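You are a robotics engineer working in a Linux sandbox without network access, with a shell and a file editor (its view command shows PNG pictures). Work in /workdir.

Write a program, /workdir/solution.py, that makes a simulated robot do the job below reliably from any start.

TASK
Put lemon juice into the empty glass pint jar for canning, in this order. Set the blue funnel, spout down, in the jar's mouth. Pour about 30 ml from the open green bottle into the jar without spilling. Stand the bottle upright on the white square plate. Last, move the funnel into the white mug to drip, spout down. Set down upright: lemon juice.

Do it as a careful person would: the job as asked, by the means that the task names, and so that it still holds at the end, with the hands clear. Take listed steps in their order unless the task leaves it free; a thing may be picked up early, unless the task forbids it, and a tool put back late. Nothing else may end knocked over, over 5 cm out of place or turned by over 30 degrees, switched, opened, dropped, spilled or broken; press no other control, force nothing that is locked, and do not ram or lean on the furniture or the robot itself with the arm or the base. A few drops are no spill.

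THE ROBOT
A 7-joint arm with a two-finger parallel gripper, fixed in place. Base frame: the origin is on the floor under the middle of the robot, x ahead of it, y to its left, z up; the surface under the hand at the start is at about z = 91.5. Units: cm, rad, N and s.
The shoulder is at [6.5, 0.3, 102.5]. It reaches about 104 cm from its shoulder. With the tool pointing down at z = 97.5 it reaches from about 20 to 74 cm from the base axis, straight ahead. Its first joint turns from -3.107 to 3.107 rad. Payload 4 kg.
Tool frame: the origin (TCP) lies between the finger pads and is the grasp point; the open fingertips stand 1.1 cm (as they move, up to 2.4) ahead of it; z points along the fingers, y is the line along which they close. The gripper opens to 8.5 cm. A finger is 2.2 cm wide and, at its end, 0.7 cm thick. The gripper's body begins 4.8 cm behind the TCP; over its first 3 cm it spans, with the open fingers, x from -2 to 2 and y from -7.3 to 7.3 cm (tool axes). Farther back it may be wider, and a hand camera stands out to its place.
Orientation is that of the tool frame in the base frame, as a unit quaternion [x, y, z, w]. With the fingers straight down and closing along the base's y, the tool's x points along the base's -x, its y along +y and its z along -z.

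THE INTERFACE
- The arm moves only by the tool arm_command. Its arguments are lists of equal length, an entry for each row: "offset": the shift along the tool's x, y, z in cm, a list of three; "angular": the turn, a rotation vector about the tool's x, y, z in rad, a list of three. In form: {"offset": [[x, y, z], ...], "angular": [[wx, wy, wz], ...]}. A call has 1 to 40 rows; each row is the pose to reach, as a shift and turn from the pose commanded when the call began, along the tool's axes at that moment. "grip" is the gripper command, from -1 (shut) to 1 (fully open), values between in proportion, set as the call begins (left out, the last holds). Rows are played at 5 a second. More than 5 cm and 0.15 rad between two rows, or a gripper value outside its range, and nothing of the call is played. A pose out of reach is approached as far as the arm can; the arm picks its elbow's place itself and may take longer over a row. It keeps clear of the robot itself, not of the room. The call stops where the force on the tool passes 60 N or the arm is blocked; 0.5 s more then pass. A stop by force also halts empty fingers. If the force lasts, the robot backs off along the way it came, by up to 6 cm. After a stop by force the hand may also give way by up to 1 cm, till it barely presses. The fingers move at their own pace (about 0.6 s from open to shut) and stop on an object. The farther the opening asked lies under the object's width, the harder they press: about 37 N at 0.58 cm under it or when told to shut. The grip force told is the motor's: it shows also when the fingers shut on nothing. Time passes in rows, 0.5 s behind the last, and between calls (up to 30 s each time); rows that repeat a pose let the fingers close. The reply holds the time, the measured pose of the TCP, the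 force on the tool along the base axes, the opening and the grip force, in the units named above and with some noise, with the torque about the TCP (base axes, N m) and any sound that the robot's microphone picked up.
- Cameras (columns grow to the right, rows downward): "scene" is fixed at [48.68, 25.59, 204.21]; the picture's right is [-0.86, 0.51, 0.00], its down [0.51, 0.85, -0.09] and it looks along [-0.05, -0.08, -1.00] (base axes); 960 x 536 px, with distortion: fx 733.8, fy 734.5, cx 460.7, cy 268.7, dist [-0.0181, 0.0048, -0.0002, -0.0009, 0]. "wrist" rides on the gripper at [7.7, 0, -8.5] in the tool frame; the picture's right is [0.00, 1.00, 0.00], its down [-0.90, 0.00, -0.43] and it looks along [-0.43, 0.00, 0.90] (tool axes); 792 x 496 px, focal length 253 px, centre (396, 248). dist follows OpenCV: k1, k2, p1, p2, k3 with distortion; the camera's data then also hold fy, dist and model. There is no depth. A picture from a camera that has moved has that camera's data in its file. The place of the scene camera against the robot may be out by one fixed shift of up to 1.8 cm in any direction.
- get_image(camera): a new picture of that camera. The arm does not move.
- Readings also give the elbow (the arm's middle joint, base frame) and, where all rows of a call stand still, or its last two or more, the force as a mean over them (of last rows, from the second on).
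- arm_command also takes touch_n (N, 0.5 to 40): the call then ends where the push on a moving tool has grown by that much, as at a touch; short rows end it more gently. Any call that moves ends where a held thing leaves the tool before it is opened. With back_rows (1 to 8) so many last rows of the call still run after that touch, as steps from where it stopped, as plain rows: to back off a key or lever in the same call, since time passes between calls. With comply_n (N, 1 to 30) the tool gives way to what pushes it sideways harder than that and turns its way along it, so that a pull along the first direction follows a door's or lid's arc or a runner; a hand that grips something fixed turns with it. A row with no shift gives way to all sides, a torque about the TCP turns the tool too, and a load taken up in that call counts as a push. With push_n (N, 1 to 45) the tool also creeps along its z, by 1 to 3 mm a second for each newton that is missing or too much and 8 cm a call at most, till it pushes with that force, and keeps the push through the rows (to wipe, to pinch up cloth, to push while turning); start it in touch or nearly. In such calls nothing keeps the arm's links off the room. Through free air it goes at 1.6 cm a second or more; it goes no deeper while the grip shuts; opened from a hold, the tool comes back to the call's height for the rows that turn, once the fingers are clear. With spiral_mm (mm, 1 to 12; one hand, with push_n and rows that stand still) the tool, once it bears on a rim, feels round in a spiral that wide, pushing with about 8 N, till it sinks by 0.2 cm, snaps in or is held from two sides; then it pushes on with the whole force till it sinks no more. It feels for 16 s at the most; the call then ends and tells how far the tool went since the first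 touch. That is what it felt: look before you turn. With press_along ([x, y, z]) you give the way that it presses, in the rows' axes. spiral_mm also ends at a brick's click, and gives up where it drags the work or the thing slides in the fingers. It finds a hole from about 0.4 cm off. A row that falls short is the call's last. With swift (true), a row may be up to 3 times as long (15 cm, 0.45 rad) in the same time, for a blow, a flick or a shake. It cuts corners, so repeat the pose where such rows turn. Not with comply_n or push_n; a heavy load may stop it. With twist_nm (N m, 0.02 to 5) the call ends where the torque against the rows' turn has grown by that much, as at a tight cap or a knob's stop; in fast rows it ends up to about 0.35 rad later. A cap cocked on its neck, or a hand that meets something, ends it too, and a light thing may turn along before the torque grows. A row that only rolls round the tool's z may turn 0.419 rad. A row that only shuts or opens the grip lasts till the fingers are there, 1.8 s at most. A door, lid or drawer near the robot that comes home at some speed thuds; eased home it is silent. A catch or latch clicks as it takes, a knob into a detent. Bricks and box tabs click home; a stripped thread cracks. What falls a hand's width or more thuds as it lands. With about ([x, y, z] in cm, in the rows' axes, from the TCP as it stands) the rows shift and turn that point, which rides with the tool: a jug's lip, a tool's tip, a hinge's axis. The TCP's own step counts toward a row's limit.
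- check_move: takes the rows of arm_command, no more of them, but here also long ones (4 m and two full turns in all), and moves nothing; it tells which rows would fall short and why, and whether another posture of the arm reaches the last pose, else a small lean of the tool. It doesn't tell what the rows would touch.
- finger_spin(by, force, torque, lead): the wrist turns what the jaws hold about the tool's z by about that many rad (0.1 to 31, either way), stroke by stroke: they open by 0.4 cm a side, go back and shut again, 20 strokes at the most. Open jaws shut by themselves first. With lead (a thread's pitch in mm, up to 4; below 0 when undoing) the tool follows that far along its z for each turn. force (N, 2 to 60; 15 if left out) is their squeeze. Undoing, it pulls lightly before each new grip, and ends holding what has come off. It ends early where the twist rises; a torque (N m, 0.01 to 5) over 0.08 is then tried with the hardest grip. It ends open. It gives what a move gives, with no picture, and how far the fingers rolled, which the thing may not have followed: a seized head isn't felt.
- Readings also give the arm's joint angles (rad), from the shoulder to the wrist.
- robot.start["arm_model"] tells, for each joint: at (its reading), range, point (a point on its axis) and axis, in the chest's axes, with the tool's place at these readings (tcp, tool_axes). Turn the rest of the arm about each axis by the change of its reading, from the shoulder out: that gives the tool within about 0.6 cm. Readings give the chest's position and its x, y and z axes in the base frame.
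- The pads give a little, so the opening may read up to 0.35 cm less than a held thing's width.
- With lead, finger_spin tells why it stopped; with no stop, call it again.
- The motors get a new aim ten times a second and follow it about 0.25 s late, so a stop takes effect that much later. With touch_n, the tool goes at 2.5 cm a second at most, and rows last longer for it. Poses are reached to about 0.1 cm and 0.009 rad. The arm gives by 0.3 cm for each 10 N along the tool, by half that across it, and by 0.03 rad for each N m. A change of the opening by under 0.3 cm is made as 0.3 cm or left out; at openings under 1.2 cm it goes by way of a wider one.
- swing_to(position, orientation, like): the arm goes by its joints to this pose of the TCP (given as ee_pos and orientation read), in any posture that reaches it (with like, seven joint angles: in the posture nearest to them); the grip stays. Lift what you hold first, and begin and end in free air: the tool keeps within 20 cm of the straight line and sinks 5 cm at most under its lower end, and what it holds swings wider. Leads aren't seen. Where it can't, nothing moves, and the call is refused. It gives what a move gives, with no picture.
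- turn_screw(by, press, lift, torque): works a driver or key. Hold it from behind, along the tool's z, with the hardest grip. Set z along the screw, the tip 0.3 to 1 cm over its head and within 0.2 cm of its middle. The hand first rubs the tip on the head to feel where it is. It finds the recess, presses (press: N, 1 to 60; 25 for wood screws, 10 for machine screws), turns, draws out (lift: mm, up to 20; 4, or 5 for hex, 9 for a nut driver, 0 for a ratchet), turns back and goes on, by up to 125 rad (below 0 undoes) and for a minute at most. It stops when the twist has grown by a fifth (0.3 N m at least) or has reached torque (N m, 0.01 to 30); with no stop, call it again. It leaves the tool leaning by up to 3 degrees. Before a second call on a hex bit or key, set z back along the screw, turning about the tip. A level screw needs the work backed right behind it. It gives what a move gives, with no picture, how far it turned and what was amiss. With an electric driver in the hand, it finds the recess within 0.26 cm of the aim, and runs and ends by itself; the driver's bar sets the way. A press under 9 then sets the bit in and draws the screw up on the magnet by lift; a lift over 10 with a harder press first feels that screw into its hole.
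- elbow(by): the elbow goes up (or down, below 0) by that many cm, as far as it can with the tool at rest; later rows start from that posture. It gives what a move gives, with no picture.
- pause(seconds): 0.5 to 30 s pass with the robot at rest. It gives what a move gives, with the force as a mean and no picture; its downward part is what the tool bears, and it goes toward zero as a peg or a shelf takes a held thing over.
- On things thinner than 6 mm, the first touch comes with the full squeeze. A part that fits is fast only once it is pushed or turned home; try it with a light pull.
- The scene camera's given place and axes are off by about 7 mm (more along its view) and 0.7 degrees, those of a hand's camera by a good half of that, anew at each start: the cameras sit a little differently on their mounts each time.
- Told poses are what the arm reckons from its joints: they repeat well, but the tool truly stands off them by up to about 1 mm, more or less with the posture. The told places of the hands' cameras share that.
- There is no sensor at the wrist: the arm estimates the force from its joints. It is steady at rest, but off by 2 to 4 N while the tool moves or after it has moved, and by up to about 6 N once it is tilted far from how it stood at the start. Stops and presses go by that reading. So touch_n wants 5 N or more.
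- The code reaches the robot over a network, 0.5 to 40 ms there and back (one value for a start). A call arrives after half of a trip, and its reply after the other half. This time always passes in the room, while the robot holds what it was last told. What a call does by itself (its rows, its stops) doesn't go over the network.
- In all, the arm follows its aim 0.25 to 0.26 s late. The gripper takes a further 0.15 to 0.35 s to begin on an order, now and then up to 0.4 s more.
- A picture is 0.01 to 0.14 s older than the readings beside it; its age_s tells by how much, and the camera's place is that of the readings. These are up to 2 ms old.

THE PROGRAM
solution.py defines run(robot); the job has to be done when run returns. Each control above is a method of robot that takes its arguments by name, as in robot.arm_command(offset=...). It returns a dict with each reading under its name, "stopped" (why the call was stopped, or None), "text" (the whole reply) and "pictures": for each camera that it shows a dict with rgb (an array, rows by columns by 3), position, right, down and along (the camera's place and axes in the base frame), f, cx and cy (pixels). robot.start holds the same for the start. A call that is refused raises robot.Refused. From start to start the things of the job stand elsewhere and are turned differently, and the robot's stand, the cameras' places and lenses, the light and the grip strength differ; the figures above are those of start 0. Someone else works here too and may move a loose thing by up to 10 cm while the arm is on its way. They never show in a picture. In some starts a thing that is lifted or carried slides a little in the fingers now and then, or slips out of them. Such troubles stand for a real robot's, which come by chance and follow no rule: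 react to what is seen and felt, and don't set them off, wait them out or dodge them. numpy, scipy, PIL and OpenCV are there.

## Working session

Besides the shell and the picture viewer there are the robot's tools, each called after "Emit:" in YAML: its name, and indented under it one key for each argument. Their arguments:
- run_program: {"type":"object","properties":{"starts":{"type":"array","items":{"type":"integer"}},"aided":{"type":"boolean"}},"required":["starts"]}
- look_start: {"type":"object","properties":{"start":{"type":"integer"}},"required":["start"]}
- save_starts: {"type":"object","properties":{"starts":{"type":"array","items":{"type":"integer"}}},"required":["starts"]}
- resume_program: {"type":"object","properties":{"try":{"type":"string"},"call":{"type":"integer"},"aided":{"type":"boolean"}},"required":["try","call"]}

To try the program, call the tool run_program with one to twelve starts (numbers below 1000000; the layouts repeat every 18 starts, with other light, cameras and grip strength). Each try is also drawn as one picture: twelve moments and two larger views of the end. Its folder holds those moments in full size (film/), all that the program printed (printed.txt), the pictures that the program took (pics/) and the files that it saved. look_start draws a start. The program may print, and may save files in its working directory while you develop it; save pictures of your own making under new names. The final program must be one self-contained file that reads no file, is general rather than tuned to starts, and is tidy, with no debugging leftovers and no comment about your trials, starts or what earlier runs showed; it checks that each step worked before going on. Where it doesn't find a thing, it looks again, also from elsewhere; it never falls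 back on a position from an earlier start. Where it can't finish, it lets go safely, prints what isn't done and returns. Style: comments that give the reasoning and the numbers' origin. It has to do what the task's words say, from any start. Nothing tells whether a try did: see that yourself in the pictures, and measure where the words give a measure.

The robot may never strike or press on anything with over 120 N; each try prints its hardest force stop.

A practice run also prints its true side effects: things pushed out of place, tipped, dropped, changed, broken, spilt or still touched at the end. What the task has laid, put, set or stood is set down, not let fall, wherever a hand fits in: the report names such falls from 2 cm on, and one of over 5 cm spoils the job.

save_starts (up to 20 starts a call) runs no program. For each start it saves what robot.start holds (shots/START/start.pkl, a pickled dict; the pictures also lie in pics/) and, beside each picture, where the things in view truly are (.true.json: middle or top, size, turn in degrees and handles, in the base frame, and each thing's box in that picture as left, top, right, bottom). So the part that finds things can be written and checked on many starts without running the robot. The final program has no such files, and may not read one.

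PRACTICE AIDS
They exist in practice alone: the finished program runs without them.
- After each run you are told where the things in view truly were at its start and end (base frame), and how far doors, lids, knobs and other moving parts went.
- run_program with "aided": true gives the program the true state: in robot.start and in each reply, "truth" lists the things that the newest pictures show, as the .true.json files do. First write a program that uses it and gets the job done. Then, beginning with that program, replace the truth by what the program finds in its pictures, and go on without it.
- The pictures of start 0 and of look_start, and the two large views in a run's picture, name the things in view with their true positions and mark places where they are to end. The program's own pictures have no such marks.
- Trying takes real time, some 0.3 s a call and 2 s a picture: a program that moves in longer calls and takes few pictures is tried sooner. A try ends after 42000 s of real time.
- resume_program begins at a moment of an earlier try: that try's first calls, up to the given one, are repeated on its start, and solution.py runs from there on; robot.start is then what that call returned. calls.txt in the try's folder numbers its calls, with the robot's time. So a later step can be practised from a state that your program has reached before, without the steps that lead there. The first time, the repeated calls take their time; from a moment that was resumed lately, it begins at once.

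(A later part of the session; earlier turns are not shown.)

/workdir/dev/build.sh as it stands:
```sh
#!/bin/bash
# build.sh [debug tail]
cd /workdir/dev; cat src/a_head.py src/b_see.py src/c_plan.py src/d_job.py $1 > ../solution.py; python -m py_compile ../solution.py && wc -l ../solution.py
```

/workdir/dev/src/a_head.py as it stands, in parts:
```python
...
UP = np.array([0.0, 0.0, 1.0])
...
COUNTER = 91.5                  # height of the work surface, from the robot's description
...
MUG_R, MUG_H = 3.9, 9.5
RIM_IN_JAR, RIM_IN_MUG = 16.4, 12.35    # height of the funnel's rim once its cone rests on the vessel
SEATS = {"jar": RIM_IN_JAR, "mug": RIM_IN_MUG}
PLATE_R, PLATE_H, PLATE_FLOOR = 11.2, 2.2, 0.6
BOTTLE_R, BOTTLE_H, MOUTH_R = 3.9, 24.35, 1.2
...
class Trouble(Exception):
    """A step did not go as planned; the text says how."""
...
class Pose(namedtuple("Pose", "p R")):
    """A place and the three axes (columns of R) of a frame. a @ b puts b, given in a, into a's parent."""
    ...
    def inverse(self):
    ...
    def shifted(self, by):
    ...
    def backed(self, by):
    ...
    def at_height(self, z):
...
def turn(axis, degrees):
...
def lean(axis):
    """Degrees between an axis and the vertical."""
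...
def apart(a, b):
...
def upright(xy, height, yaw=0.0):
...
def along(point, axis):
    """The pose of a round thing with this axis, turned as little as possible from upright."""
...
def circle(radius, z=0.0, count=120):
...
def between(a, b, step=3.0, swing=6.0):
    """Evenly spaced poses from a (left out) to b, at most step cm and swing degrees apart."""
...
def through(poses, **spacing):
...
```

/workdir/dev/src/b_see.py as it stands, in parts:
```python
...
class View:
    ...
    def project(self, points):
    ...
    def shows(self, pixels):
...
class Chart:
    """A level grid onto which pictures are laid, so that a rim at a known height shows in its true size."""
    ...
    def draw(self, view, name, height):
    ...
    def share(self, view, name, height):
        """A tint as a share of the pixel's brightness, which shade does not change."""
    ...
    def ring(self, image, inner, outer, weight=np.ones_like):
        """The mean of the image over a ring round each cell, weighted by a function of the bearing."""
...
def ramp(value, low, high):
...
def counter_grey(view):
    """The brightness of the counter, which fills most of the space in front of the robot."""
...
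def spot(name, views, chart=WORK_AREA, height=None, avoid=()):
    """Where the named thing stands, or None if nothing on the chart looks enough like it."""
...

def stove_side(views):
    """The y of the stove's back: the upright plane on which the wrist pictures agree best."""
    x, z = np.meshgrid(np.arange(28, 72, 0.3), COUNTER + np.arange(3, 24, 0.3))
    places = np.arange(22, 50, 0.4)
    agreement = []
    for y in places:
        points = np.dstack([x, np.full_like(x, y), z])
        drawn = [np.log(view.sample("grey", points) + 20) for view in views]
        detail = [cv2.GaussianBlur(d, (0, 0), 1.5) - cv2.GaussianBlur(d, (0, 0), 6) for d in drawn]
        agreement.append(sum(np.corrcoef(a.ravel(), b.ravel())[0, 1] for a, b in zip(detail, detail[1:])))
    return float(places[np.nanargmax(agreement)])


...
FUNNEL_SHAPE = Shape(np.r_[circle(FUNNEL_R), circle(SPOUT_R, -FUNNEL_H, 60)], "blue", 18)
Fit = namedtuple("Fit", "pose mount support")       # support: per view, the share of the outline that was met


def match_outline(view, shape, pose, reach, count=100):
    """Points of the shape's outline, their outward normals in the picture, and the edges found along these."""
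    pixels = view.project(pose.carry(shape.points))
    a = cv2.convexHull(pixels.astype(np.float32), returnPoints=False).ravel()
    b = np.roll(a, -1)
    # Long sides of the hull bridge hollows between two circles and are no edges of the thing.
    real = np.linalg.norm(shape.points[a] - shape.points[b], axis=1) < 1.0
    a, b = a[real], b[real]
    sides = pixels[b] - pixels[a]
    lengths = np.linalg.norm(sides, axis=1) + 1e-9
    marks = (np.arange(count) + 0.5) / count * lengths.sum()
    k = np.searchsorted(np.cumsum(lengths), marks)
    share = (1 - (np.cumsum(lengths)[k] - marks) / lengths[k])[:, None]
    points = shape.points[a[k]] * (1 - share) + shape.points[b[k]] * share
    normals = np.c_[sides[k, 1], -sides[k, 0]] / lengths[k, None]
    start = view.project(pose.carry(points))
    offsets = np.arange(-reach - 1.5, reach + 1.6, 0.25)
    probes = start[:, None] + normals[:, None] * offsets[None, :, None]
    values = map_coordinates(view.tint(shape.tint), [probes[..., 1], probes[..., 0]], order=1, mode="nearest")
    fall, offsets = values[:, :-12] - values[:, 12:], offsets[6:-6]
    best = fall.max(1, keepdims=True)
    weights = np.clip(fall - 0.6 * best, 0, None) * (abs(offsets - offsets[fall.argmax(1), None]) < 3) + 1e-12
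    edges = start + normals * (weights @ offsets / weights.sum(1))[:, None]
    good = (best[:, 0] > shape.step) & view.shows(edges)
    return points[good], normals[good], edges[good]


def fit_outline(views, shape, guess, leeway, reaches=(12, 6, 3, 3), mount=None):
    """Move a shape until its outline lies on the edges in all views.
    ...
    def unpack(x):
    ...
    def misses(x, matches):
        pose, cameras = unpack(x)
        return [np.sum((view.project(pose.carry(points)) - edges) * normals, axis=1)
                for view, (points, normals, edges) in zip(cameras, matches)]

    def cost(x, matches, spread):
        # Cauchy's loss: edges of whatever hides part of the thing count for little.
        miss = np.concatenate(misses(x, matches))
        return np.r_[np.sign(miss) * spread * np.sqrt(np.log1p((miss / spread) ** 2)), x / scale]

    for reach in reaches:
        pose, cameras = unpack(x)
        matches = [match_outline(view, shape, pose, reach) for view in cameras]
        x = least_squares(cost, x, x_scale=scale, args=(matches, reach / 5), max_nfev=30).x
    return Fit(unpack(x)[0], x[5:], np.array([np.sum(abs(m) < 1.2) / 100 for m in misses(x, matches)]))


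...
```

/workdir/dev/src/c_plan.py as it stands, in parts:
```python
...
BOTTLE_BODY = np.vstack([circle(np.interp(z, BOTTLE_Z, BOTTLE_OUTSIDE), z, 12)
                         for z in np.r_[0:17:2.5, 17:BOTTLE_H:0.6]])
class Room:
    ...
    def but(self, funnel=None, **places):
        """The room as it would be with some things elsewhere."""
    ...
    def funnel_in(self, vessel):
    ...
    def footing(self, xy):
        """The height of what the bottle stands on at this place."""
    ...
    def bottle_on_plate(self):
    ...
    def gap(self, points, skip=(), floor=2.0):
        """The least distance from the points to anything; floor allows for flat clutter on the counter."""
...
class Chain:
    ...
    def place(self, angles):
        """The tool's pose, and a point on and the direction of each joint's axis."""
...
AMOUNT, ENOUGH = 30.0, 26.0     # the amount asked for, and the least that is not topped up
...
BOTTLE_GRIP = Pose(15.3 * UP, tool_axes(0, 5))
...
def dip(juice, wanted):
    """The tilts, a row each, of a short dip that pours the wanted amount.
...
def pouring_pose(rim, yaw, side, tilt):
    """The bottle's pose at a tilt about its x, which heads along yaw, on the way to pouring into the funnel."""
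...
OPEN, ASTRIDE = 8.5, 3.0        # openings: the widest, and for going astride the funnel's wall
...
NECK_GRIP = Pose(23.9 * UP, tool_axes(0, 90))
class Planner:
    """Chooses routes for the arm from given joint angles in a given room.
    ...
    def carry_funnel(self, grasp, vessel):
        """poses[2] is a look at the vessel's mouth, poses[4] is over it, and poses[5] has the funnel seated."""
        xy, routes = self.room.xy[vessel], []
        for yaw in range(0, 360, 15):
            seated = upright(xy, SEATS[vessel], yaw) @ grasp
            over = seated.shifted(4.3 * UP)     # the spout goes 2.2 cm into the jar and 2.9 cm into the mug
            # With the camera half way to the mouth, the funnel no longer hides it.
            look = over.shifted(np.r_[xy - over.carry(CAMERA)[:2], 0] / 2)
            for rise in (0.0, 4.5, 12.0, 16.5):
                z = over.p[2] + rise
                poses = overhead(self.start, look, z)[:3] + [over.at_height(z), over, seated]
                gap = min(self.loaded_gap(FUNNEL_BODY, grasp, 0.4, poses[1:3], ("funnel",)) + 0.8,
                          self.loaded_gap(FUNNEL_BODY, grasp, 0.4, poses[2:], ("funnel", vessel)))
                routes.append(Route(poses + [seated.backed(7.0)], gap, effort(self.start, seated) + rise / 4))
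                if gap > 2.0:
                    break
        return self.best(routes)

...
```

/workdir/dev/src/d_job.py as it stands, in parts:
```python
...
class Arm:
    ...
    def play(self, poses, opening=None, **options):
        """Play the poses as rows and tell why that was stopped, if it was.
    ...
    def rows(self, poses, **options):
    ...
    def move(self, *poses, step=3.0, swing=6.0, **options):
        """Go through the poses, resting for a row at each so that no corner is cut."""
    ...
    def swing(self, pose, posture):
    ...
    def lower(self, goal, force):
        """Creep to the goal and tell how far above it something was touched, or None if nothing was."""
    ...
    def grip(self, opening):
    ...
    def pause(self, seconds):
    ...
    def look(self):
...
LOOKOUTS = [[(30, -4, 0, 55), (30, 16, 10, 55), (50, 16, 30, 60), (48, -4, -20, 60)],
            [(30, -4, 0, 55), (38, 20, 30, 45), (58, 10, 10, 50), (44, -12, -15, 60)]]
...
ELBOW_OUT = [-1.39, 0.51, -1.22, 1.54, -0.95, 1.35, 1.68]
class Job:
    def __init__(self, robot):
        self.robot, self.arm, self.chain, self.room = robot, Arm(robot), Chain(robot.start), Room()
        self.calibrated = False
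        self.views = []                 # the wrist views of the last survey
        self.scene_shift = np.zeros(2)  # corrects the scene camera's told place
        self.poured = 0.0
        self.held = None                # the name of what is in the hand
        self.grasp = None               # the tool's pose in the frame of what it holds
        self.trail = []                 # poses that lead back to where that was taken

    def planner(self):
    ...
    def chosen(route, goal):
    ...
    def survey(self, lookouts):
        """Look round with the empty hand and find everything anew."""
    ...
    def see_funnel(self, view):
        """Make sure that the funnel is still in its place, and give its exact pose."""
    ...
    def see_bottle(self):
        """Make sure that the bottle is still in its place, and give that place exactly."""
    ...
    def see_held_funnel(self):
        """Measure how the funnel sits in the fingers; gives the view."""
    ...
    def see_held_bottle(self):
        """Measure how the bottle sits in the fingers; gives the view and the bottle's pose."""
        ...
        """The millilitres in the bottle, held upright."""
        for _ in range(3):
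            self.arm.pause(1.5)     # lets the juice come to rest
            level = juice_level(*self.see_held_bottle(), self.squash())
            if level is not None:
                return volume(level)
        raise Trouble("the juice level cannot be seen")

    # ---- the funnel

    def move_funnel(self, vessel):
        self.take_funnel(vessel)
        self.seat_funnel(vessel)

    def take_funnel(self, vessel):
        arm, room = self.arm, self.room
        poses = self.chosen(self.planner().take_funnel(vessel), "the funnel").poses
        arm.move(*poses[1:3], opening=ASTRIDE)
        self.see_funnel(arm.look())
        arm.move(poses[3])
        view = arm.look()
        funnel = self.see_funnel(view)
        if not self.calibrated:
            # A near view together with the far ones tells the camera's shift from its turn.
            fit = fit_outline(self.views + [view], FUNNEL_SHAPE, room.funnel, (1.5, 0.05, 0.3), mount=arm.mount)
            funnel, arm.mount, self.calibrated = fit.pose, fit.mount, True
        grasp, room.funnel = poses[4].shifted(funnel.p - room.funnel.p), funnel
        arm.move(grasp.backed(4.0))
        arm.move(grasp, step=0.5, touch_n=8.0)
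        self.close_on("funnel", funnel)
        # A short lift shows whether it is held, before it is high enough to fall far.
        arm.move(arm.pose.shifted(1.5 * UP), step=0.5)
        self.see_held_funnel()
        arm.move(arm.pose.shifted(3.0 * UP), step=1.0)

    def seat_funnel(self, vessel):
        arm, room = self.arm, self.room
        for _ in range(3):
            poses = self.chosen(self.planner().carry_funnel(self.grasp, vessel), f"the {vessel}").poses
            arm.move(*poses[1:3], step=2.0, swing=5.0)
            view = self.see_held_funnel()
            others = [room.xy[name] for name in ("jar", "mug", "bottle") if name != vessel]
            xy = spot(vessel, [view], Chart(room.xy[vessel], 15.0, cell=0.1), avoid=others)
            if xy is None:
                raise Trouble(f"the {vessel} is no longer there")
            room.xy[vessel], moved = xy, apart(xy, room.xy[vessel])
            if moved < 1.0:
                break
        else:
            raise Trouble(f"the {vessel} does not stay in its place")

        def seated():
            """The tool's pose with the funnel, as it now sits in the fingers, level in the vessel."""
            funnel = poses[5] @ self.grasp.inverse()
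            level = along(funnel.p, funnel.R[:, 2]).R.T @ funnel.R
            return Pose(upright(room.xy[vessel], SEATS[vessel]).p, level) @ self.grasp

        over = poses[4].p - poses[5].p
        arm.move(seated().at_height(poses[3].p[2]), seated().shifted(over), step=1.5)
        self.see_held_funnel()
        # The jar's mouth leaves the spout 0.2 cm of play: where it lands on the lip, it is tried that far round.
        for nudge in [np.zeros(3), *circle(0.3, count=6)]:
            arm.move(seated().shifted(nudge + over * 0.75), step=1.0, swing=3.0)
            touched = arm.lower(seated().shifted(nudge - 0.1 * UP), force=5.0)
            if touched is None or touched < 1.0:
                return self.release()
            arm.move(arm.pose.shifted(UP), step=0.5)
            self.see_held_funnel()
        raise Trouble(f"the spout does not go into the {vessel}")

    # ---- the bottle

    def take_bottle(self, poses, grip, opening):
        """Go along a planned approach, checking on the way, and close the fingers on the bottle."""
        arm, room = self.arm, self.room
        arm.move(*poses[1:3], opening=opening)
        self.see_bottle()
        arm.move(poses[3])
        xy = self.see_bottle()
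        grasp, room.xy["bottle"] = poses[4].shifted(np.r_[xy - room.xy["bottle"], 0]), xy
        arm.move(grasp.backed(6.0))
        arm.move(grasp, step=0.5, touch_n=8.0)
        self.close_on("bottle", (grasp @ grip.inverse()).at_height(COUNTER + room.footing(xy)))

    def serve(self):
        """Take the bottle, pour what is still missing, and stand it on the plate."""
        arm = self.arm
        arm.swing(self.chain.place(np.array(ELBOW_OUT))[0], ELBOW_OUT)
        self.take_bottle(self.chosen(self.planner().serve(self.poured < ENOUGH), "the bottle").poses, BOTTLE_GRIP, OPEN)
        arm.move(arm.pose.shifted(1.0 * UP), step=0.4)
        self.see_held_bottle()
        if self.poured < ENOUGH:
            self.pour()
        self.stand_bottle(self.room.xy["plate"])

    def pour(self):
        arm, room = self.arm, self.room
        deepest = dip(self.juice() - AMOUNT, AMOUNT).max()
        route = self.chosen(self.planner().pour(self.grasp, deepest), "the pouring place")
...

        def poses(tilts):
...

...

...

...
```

Emit:
run_program:
  starts: [14]
  aided: true

```text
start 14: the program ran to its end; ended at 202 s after 112 calls; force stops 0; side effects: none; picture: runs/010_start14/film.png
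truly, at the start (base frame, cm): canning funnel middle [51.5, -3.0, 94.4], turned -90.0 degrees; pint jar middle [40.6, 12.2, 97.9], turned 156.0 degrees; lemon juice bottle middle [61.0, 23.8, 103.7], turned 33.0 degrees; square plate middle [70.3, -1.7, 92.6], turned -86.0 degrees; mug middle [36.5, -8.1, 96.2], turned -99.0 degrees; bottle cap middle [37.0, 25.0, 92.2], turned -90.0 degrees
truly, at the end (base frame, cm): canning funnel middle [36.8, -6.5, 101.6], turned -91.0 degrees; pint jar middle [40.6, 12.2, 97.9], turned 156.0 degrees; lemon juice bottle middle [70.1, -1.7, 104.1], turned -2.0 degrees; square plate middle [70.3, -1.7, 92.6], turned -86.0 degrees; mug middle [36.5, -8.1, 96.2], turned -99.0 degrees; bubble remover middle [56.7, -14.4, 91.8], turned 0.0 degrees
truly, parts that move: rubber strap turns from 0 (shut) to 120 (open) degrees: 0 at the start, 0 to 0 on the way, 0 at the end
0.08]  T[38.1, 18.1, 109.4] tilt0 z[106.5, 112.3]
#25 held f [ 40.63  12.09 109.34] lean0.4 [-1.46 -5.25  0.03]  T[40.7, 12.1, 109.4] tilt0 z[106.4, 112.3]
#27 lower None
#29 seated [40.63 12.03]  T[40.6, 12.2, 97.9] tilt0 z[91.5, 104.3]
#40 survey t63 f[ 40.65  12.17 107.99] bottle[61.01 23.78] plate[70.2 -1.6] berries[89.   -6.98] mug[36.86 -6.35] jar[40.65 12.17] st36.0
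route the bottle: gap2.4 cost6.0 
#43 bottle [61.05 23.57]  T[61.0, 23.8, 103.7] tilt0 z[91.5, 115.8]
#45 bottle [61.   23.92]  T[61.0, 23.8, 103.7] tilt0 z[91.5, 115.8]
#50 held b [ 61.01  23.96 104.78] lean0.1 [-0.11  0.02 15.09]  T[61.0, 23.9, 104.6] tilt0 z[92.4, 116.8]
#52 held b [ 61.02  23.96 104.78] lean0.1 [-0.1   0.02 15.1 ]  T[61.0, 24.0, 104.6] tilt0 z[92.4, 116.8]
#52 juice 763.0
route the pouring place: gap2.4 cost5.8 (100, 1)
#56 held b [ 28.05   9.88 114.25] lean1.2 [-0.1  -0.03 15.12]  T[28.1, 9.9, 114.1] tilt0 z[101.9, 126.3]
#56 juice 762.5
#59 held b [ 28.12  10.08 110.36] lean69.8 [-0.15  0.11 15.13]  T[28.0, 10.0, 110.4] tilt70 z[101.3, 119.6]
#65 held b [ 27.95   9.85 114.29] lean1.7 [-0.1  -0.05 15.07]  T[28.0, 9.9, 114.1] tilt1 z[101.9, 126.4]
#65 juice 729.2
route the plate: gap2.3 cost3.2 
#68 held b [ 70.33  -1.57 107.34] lean1.2 [-0.11  0.03 15.12]  T[70.3, -1.6, 107.2] tilt1 z[95.0, 119.5]
  #70 STOP stopped in row 7: the force on the tool changed by as much as was aske [70.13, -1.69, 107.15]
#70 lower 0.9290005377976627
#83 survey t158 f[ 40.66  12.18 108.  ] bottle[70.39 -1.81] plate[70.2 -1.6] berries[90.55 -6.78] mug[36.87 -6.33] jar[40.66 12.18] st36.0
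route the funnel: gap3.4 cost2.3 
#85 funnel [ 40.64  12.09 105.03] lean0.6  T[40.7, 12.2, 105.1] tilt0 z[102.1, 108.0]
#87 funnel [ 40.65  12.13 105.03] lean0.4  T[40.7, 12.2, 105.1] tilt0 z[102.1, 108.0]
#92 held f [ 40.86  12.44 106.24] lean1.2 [-4.22 -4.27  0.36]  T[40.6, 12.0, 106.5] tilt0 z[103.6, 109.4]
route the mug: gap3.4 cost1.8 
#95 held f [ 37.53  -0.43 109.99] lean1.4 [-3.87 -3.87  0.04]  T[37.6, -0.4, 110.0] tilt1 z[107.0, 113.0]
#97 held f [ 36.79  -6.53 105.21] lean0.1 [-3.89 -3.86  0.08]  T[36.8, -6.5, 105.2] tilt1 z[102.3, 108.2]
  #99 STOP stopped in row 11: the force on the tool changed by as much as was ask [32.91, -10.49, 104.63]
#99 lower 0.8007309676956709
#101 seated [36.75 -6.61]  T[36.5, -8.1, 96.2] tilt0 z[91.5, 101.0]
#112 survey t202 f[ 36.77  -6.37 104.56] bottle[70.34 -1.81] plate[70.2 -1.6] berries[90.51 -6.88] mug[36.77 -6.37] jar[40.68 12.41] st36.0
Done: 33 ml poured.
```

View /workdir/runs/010_start14/film.png

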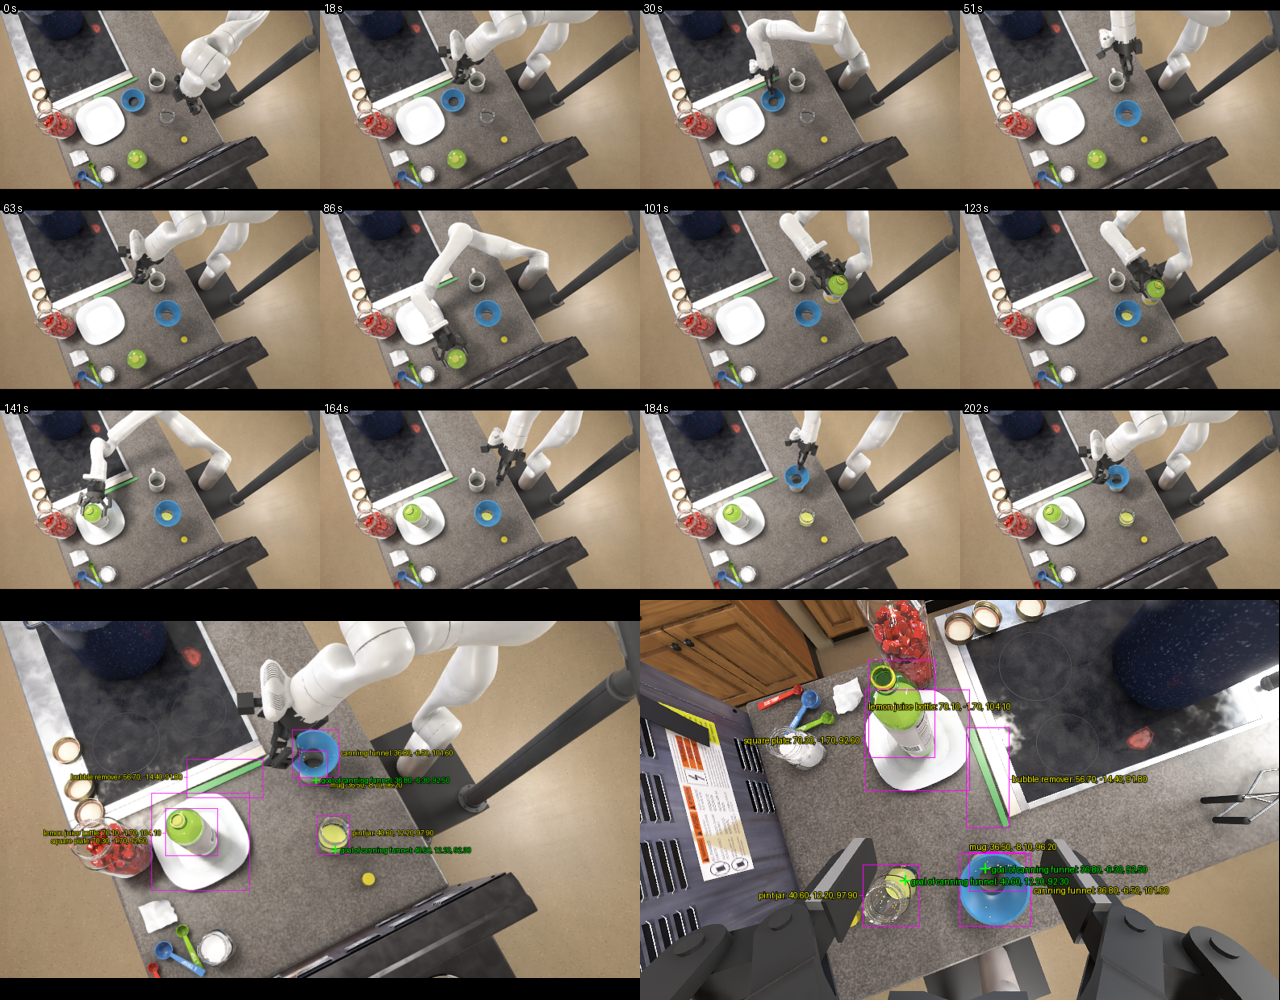

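```bash
cd /workdir; head -22 runs/010_start14/printed.txt; ls runs/010_start14 runs/010_start14/pics | head -80 | tr '\n' ' '
```

```text
#11 survey t18 f[51.51 -3.08 97.26] bottle[61.04 23.7 ] plate[70.21 -1.63] berries[89.09 -7.02] mug[36.86 -6.36] jar[40.62 12.33] st36.0
route the funnel: gap2.9 cost3.7 
#13 funnel [51.5  -3.12 94.3 ] lean0.3  T[51.5, -3.0, 94.4] tilt0 z[91.5, 97.3]
#15 funnel [51.46 -3.11 94.31] lean0.2  T[51.5, -3.0, 94.4] tilt0 z[91.5, 97.3]
#20 held f [51.44 -3.25 95.85] lean0.3 [-1.46 -5.24  0.07]  T[51.5, -3.2, 95.9] tilt0 z[92.9, 98.8]
route the jar: gap3.0 cost1.5 
#23 held f [ 38.1   18.03 109.33] lean0.2 [-1.49 -5.22  0.08]  T[38.1, 18.1, 109.4] tilt0 z[106.5, 112.3]
#25 held f [ 40.63  12.09 109.34] lean0.4 [-1.46 -5.25  0.03]  T[40.7, 12.1, 109.4] tilt0 z[106.4, 112.3]
#27 lower None
#29 seated [40.63 12.03]  T[40.6, 12.2, 97.9] tilt0 z[91.5, 104.3]
#40 survey t63 f[ 40.65  12.17 107.99] bottle[61.01 23.78] plate[70.2 -1.6] berries[89.   -6.98] mug[36.86 -6.35] jar[40.65 12.17] st36.0
route the bottle: gap2.4 cost6.0 
#43 bottle [61.05 23.57]  T[61.0, 23.8, 103.7] tilt0 z[91.5, 115.8]
#45 bottle [61.   23.92]  T[61.0, 23.8, 103.7] tilt0 z[91.5, 115.8]
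#50 held b [ 61.01  23.96 104.78] lean0.1 [-0.11  0.02 15.09]  T[61.0, 23.9, 104.6] tilt0 z[92.4, 116.8]
#52 held b [ 61.02  23.96 104.78] lean0.1 [-0.1   0.02 15.1 ]  T[61.0, 24.0, 104.6] tilt0 z[92.4, 116.8]
#52 juice 763.0
route the pouring place: gap2.4 cost5.8 (100, 1)
#56 held b [ 28.05   9.88 114.25] lean1.2 [-0.1  -0.03 15.12]  T[28.1, 9.9, 114.1] tilt0 z[101.9, 126.3]
#56 juice 762.5
#59 held b [ 28.12  10.08 110.36] lean69.8 [-0.15  0.11 15.13]  T[28.0, 10.0, 110.4] tilt70 z[101.3, 119.6]
#65 held b [ 27.95   9.85 114.29] lean1.7 [-0.1  -0.05 15.07]  T[28.0, 9.9, 114.1] tilt1 z[101.9, 126.4]
runs/010_start14: calls.txt film film.png pics printed.txt solution.py  runs/010_start14/pics: 000_scene.json 000_scene.png 000_wrist.json 000_wrist.png 005_scene.json 005_scene.png 006_wrist.json 006_wrist.png 008_wrist.json 008_wrist.png 010_wrist.json 010_wrist.png 013_wrist.json 013_wrist.png 016_wrist.json 016_wrist.png 018_wrist.json 018_wrist.png 024_wrist.json 024_wrist.png 028_wrist.json 028_wrist.png 030_wrist.json 030_wrist.png 040_scene.json 040_scene.png 041_wrist.json 041_wrist.png 043_wrist.json 043_wrist.png 045_wrist.json 045_wrist.png 048_wrist.json 048_wrist.png 053_wrist.json 053_wrist.png 055_wrist.json 055_wrist.png 061_wrist.json 061_wrist.png 064_wrist.json 064_wrist.png 069_wrist.json 069_wrist.png 073_wrist.json 073_wrist.png 081_wrist.json 081_wrist.png 085_wrist.json 085_wrist.png 095_scene.json 095_scene.png 096_wrist.json 096_wrist.png 098_wrist.json 098_wrist.png 100_wrist.json 100_wrist.png 102_wrist.json 102_wrist.png 105_wrist.json 105_wrist.png 107_wrist.json 107_wrist.png 112_wrist.json 112_wrist.png 116_wrist.json 116_wrist.png 118_wrist.json 118_wrist.png 128_scene.json 
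```

```bash
cd /workdir/runs/010_start14; ls pics/*wrist.png | tr '\n' ' '; python ../../dev/mont.py /tmp/m.png 2 1 pics/024_wrist.png pics/028_wrist.png pics/112_wrist.png pics/116_wrist.png pics/073_wrist.png pics/081_wrist.png
```

```text
pics/000_wrist.png pics/006_wrist.png pics/008_wrist.png pics/010_wrist.png pics/013_wrist.png pics/016_wrist.png pics/018_wrist.png pics/024_wrist.png pics/028_wrist.png pics/030_wrist.png pics/041_wrist.png pics/043_wrist.png pics/045_wrist.png pics/048_wrist.png pics/053_wrist.png pics/055_wrist.png pics/061_wrist.png pics/064_wrist.png pics/069_wrist.png pics/073_wrist.png pics/081_wrist.png pics/085_wrist.png pics/096_wrist.png pics/098_wrist.png pics/100_wrist.png pics/102_wrist.png pics/105_wrist.png pics/107_wrist.png pics/112_wrist.png pics/116_wrist.png pics/118_wrist.png pics/129_wrist.png pics/131_wrist.png pics/133_wrist.png pics/135_wrist.png 
```

View /tmp/m.png

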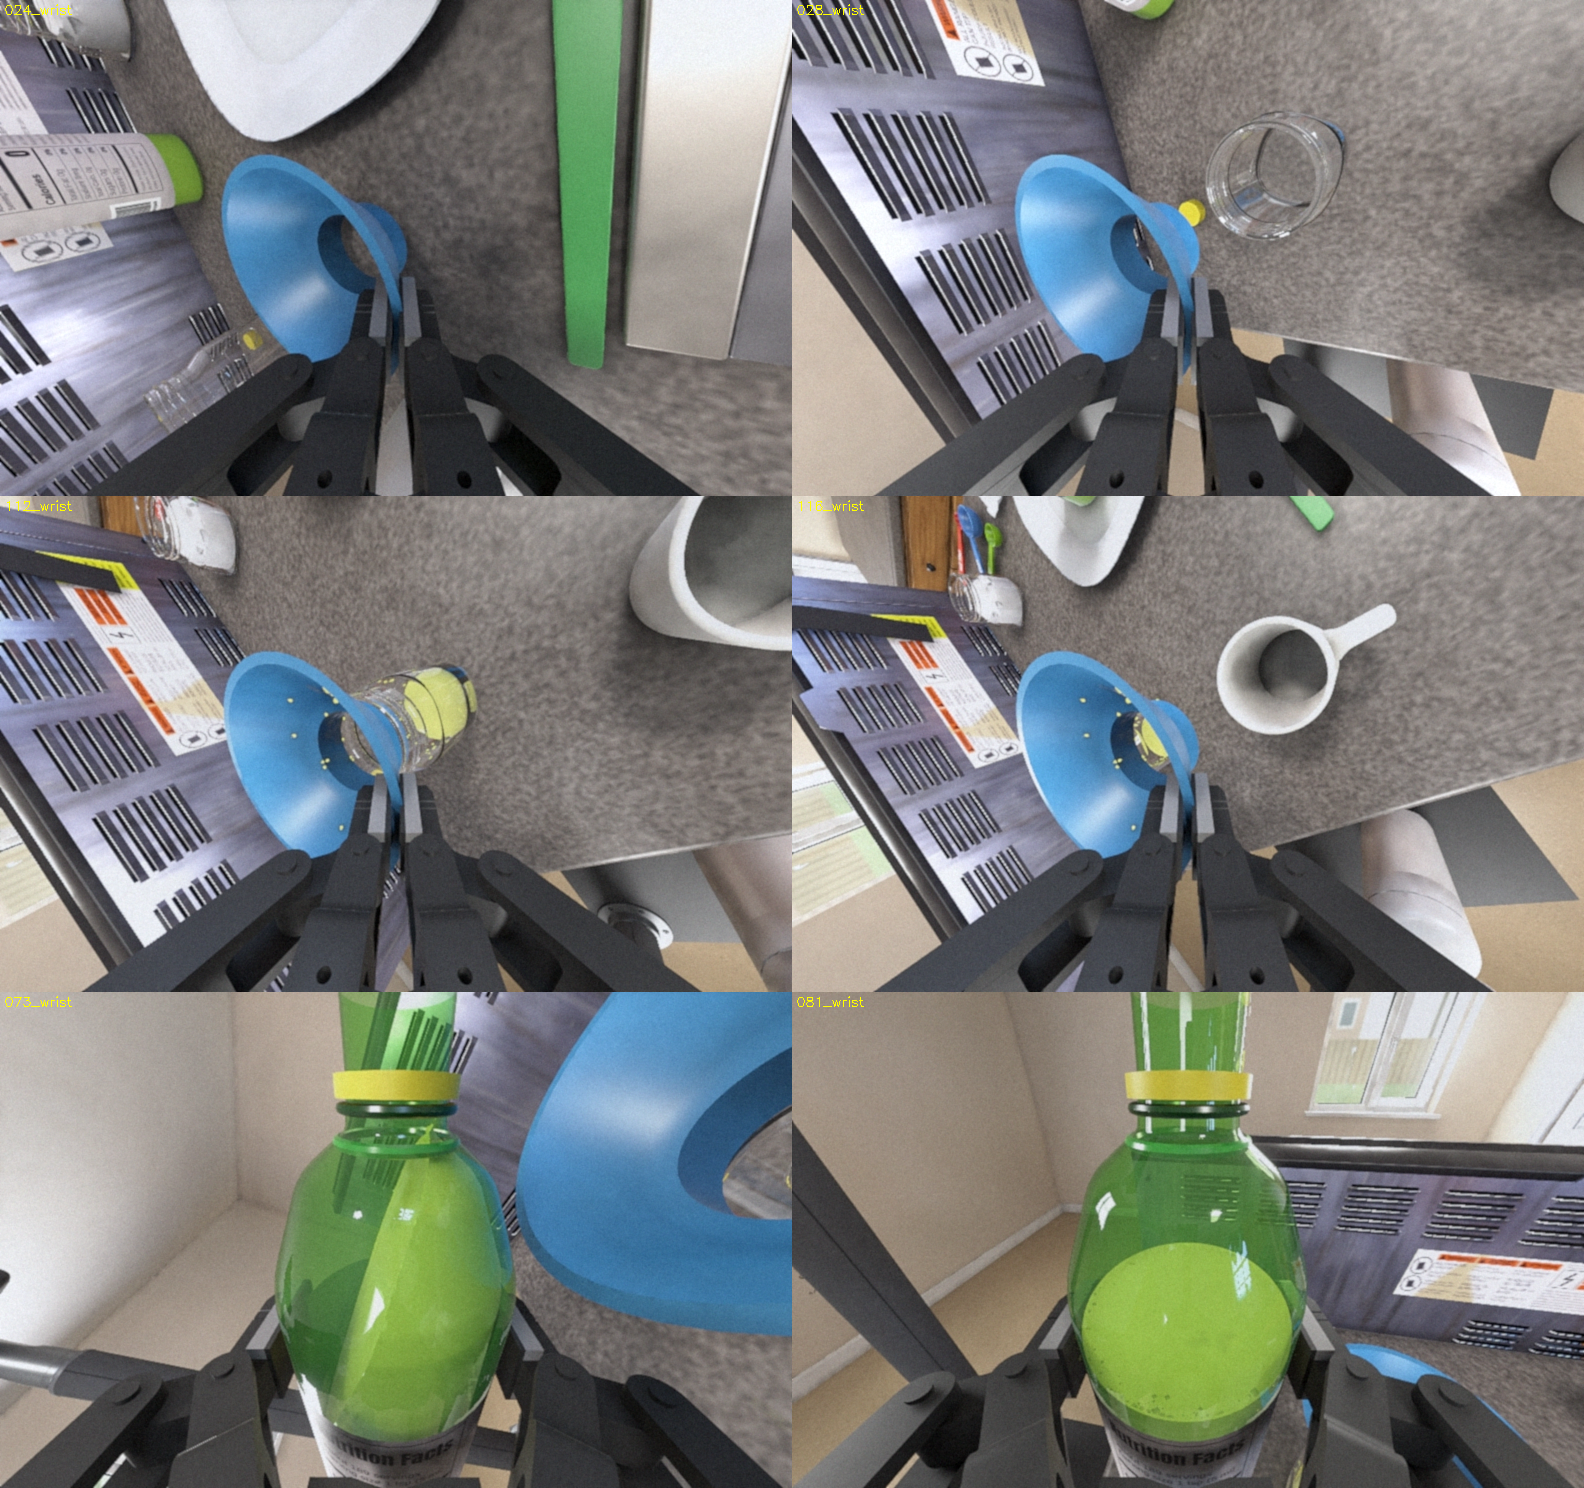

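```bash
cd /workdir/dev; python - <<'E'
def sub(path, pairs):
    s=open(path).read()
    for a,b in pairs:
        assert s.count(a)==1,(s.count(a),a)
        s=s.replace(a,b)
    open(path,'w').write(s)
sub('src/a_head.py',[("RIM_IN_JAR, RIM_IN_MUG = 16.4, 12.35    # height of the funnel's rim once its cone rests on the vessel","RIM_IN_JAR, RIM_IN_MUG = 16.45, 13.05   # height of the funnel's rim once its shoulder rests on the vessel")])
sub('src/b_see.py',[
("""    return Fit(unpack(x)[0], x[5:], np.array([np.sum(abs(m) < 1.2) / 100 for m in misses(x, matches)]))
""","""    met = np.array([np.sum(abs(miss) < 1.2) for miss in misses(x, matches)])
    return Fit(unpack(x)[0], x[5:], met / np.maximum([match.shown for match in matches], 25))
"""),
("""    return points[good], normals[good], edges[good]
""","""    return Match(points[good], normals[good], edges[good], view.shows(start).sum())
"""),
("""        return [np.sum((view.project(pose.carry(points)) - edges) * normals, axis=1)
                for view, (points, normals, edges) in zip(cameras, matches)]
""","""        return [np.sum((view.project(pose.carry(match.points)) - match.edges) * match.normals, axis=1)
                for view, match in zip(cameras, matches)]
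"""),
("""Fit = namedtuple("Fit", "pose mount support")       # support: per view, the share of the outline that was met
""","""Match = namedtuple("Match", "points normals edges shown")   # shown: how many points lie within the picture
Fit = namedtuple("Fit", "pose mount support")       # support: per view, the share of those that met an edge
"""),
("""def stove_side(views):""",'''def bare_places(view, chart):
    """The cells of the chart round which the counter is bare for a bottle's width."""
    shade = abs(np.log(chart.draw(view, "grey", 0) / counter_grey(view) + 0.01))
    tinted = [ramp(chart.share(view, name, 0), 0.3, 0.5) for name in ("blue", "green", "yellow", "red")]
    covered = chart.ring(np.maximum.reduce(tinted + [ramp(shade, 0.4, 0.6)]), -1, BOTTLE_R + 1.5)
    return chart.xy[(covered < 0.02) & view.shows(view.project(chart.points(0)))]


def stove_side(views):'''),
])
sub('src/c_plan.py',[("seated.shifted(4.3 * UP)     # the spout goes 2.2 cm into the jar and 2.9 cm into the mug","seated.shifted(3.8 * UP)     # the spout goes 2.2 cm into a vessel")])
s=open('src/d_job.py').read()
i=s.index('    # ---- the funnel\n')
s=s[:i]+'''    # ---- the funnel

    def move_funnel(self, vessel):
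        self.take_funnel(vessel)
        self.seat_funnel(vessel)

    def take_funnel(self, vessel):
        arm, room = self.arm, self.room
        poses = self.chosen(self.planner().take_funnel(vessel), "the funnel").poses
        arm.move(*poses[1:3], opening=ASTRIDE)
        self.see_funnel(arm.look())
        arm.move(poses[3])
        view = arm.look()
        funnel = self.see_funnel(view)
        if not self.calibrated:
            # A near view together with the far ones tells the camera's shift from its turn.
            fit = fit_outline(self.views + [view], FUNNEL_SHAPE, room.funnel, (1.5, 0.05, 0.3), mount=arm.mount)
            funnel, arm.mount, self.calibrated = fit.pose, fit.mount, True
        grasp, room.funnel = poses[4].shifted(funnel.p - room.funnel.p), funnel
        self.close_on("funnel", funnel, grasp)
        # A short lift shows whether it is held, before it is high enough to fall far.
        arm.move(arm.pose.shifted(1.5 * UP), step=0.5)
        self.see_held_funnel()
        self.carry(arm.pose.shifted(3.0 * UP), step=1.0)

    def seat_funnel(self, vessel):
        arm, room = self.arm, self.room
        for _ in range(3):
            poses = self.chosen(self.planner().carry_funnel(self.grasp, vessel), f"the {vessel}").poses
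            self.carry(*poses[1:3], step=2.0, swing=5.0)
            view = self.see_held_funnel()
            others = [room.xy[name] for name in ("jar", "mug", "bottle") if name != vessel]
            xy = spot(vessel, [view], Chart(room.xy[vessel], 15.0, cell=0.1), avoid=others)
            if xy is None:
                raise Trouble(f"the {vessel} is no longer there")
            room.xy[vessel], moved = xy, apart(xy, room.xy[vessel])
            if moved < 1.0:
                break
        else:
            raise Trouble(f"the {vessel} does not stay in its place")

        def seated():
            """The tool's pose with the funnel, as it now sits in the fingers, level in the vessel."""
            funnel = poses[5] @ self.grasp.inverse()
            level = along(funnel.p, funnel.R[:, 2]).R.T @ funnel.R
            return Pose(upright(room.xy[vessel], SEATS[vessel]).p, level) @ self.grasp

        over = poses[4].p - poses[5].p
        self.carry(seated().at_height(poses[3].p[2]), seated().shifted(over), step=1.5)
        # The jar's mouth leaves the spout 0.2 cm of play: where it lands on the lip, it is tried all round.
        for nudge in [np.zeros(3), *circle(0.3, count=6)]:
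            self.see_held_funnel()
            arm.move(seated().shifted(nudge + 0.8 * over), step=1.0, swing=3.0)
            touched = arm.lower(seated().shifted(nudge - 0.1 * UP), force=5.0)
            if touched is None or touched < 1.0:
                return self.release()
            arm.move(arm.pose.shifted(1.5 * UP), step=0.5)
        raise Trouble(f"the spout does not go into the {vessel}")

    # ---- the bottle

    def take_bottle(self, poses, grip, opening):
        """Go along a planned approach, checking on the way, and close the fingers on the bottle."""
        arm, room = self.arm, self.room
        arm.move(*poses[1:3], opening=opening)
        self.see_bottle()
        arm.move(poses[3])
        xy = self.see_bottle()
        grasp, room.xy["bottle"] = poses[4].shifted(np.r_[xy - room.xy["bottle"], 0]), xy
        self.close_on("bottle", (grasp @ grip.inverse()).at_height(COUNTER + room.footing(xy)), grasp)

    def can_serve_from(self, xy):
        """Whether a bottle at this place can be taken from the side with room to spare, and be served."""
        pouring = self.poured < ENOUGH
        room = self.room.but(upright(self.room.xy["jar"], RIM_IN_JAR) if pouring else None, bottle=xy)
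        route = Planner(self.chain, room, ELBOW_OUT).serve(pouring)
        return route is not None and route.gap > 1.0

    def shift_bottle(self):
        """Take the hemmed-in bottle by its neck and stand it on the nearest bare place that it can be served from."""
        arm, room, tried = self.arm, self.room, []
        places = bare_places(self.overview, Chart(room.xy["bottle"], 30.0, cell=0.5))
        for xy in sorted(places, key=lambda xy: apart(xy, room.xy["bottle"])):
            # The hand needs about 17 cm between the bottle and the middle of the funnel in the jar.
            if (apart(xy, room.xy["jar"]) > 17.0 and 35.0 < xy[0] < 72.0 and all(apart(xy, t) > 4.0 for t in tried)
                    and room.gap(upright(xy, 0.1).carry(BOTTLE_BODY), skip=("bottle",), floor=-5.0) > 2.5):
                tried.append(xy)
                route = self.planner().shift_bottle(xy)
                if route is not None and self.can_serve_from(xy):
                    break
        else:
            raise Trouble("there is no place from which the bottle can be served")
        self.take_bottle(route.poses, NECK_GRIP, 6.0)
        self.carry(arm.pose.shifted(3.0 * UP), step=0.6)
        self.carry(route.poses[6], step=1.0, swing=3.0)
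        self.set_down(route.poses[7])

    def serve(self):
        """Take the bottle, pour what is still missing, and stand it on the plate."""
        arm, pouring = self.arm, self.poured < ENOUGH
        arm.swing(self.chain.place(np.array(ELBOW_OUT))[0], ELBOW_OUT)
        self.take_bottle(self.chosen(self.planner().serve(pouring), "the bottle").poses, BOTTLE_GRIP, OPEN)
        self.carry(arm.pose.shifted(1.0 * UP), step=0.4)
        self.see_held_bottle()
        if pouring:
            self.pour()
        self.stand_bottle()

    def pour(self):
        arm, room = self.arm, self.room
        deepest = dip(self.juice() - AMOUNT, AMOUNT).max()
        route = self.chosen(self.planner().pour(self.grasp, deepest), "the pouring place")
        self.carry(*route.poses[1:4], step=1.5, swing=4.0)

        def poses(tilts):
            return [pouring_pose(room.funnel.p, *route.way, tilt) @ self.grasp for tilt in tilts]

        def tilt_to(goal):
            tilts = np.linspace(lean((arm.pose @ self.grasp.inverse()).R[:, 2]), goal, 21)
            arm.rows(through([arm.pose] + poses([*tilts[1:], goal]), step=2.0))

        juice = self.juice()
        for _ in range(5):
            # Too little can be topped up and too much cannot, so the aim is 1 ml low.
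            tilts = dip(juice, AMOUNT - 1.0 - self.poured)
            try:
                tilt_to(tilts[0])
                arm.pause(1.0)
                self.see_funnel(self.see_held_bottle()[0])
                arm.move(*poses(tilts[:1]))
                arm.rows(poses(tilts[1:]))
                arm.pause(1.5)      # lets the last drop fall into the funnel
            finally:
                tilt_to(0.0)
            before, juice = juice, self.juice()
            self.poured += before - juice
            if self.poured >= ENOUGH:
                return
        raise Trouble("too little juice comes out")

    def stand_bottle(self):
        room, planned = self.room, self.grasp
        poses = self.chosen(self.planner().stand_bottle(planned, room.xy["plate"], PLATE_FLOOR), "the plate").poses
        self.carry(*poses[1:4], step=1.5, swing=4.0)
        self.see_held_bottle()
        self.set_down(poses[4] @ planned.inverse() @ self.grasp)

    # ---- holding and letting go

    def close_on(self, name, thing, grasp):
        """Slide the open fingers onto a thing at this pose, feeling for anything in their way, and shut them."""
        self.trail = [self.arm.pose]
        self.arm.move(grasp.backed(5.5))
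        self.arm.move(grasp, step=0.5, touch_n=8.0)
        self.arm.grip(0.0)
        self.held, self.home, self.grasp, self.trail = name, thing, thing.inverse() @ self.arm.pose, []

    def carry(self, *poses, **speed):
        """Move with something in the hand, and note the way in case it has to be put back."""
        for pose in poses:
            self.arm.move(pose, **speed)
            self.trail.append(pose)

    def set_down(self, goal):
        """Stand what is held where the tool's pose goal puts it, feeling for the surface, and let go."""
        self.arm.move(goal.shifted(1.0 * UP), step=0.8, swing=3.0)
        if self.arm.lower(goal.shifted(-1.0 * UP), force=6.0) is None:
            raise Trouble("nothing was felt under what is held")
        self.release()

    def release(self):
        self.arm.grip(2.0 if self.held == "funnel" else OPEN)
        self.held, self.trail = None, []
        self.arm.move(self.arm.pose.backed(7.0), step=1.0)

    def recover(self):
        """Go back the way the hand came, and put back what it still holds."""
        arm = self.arm
        if self.held is not None and arm.opening < 0.15:
            self.held, self.trail = None, []
        for pose in reversed(self.trail):
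            arm.play(between(arm.pose, pose, step=1.5, swing=4.0))
        self.trail = []
        if self.held is not None:
            goal = self.home @ self.grasp
            arm.play(between(arm.pose, goal.shifted(1.0 * UP), step=0.5, swing=3.0), touch_n=6.0)
            arm.lower(goal.shifted(-0.5 * UP), force=6.0)
            self.release()

    # ---- the order of things

    def remaining(self):
        """What is still to be done, by what the last survey showed."""
        steps = [] if self.poured >= ENOUGH or self.room.funnel_in("jar") else ["set the funnel in the jar"]
        steps += [] if self.poured >= ENOUGH else ["pour the juice"]
        steps += [] if self.poured >= ENOUGH and self.room.bottle_on_plate() else ["stand the bottle on the plate"]
        return steps + ([] if not steps and self.room.funnel_in("mug") else ["move the funnel into the mug"])

    def advance(self):
        """Do the next thing."""
        room, pouring = self.room, self.poured < ENOUGH
        if not pouring and room.bottle_on_plate():
            self.move_funnel("mug")
        elif not self.can_serve_from(room.xy["bottle"]):
            self.shift_bottle()
        elif pouring and not room.funnel_in("jar"):
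            self.move_funnel("jar")
        else:
            self.serve()


def run(robot):
    job, troubles = Job(robot), 0
    remaining = ["set the funnel in the jar", "pour the juice", "stand the bottle on the plate",
                 "move the funnel into the mug"]
    for _ in range(6):
        try:
            job.survey(LOOKOUTS[troubles % 2])
            remaining = job.remaining()
            if not remaining:
                print(f"Done: {job.poured:.0f} ml poured.")
                return
            job.advance()
        except (Trouble, robot.Refused) as trouble:
            print(f"Trying again, as {trouble}.")
            troubles += 1
            job.recover()
    print("Not done:", ", ".join(remaining) + ".")
'''
s=s.replace("""        self.trail = []                 # poses that lead back to where that was taken
""","""        self.home = None                # the pose that this had when it was taken
        self.trail = []                 # the poses by which the hand can go back
""").replace("""        self.scene_shift = np.zeros(2)""","""        self.overview = None            # and its scene view
        self.scene_shift = np.zeros(2)""")
open('src/d_job.py','w').write(s)
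E
./build.sh dbg.py
```

```text
1281 ../solution.py
```

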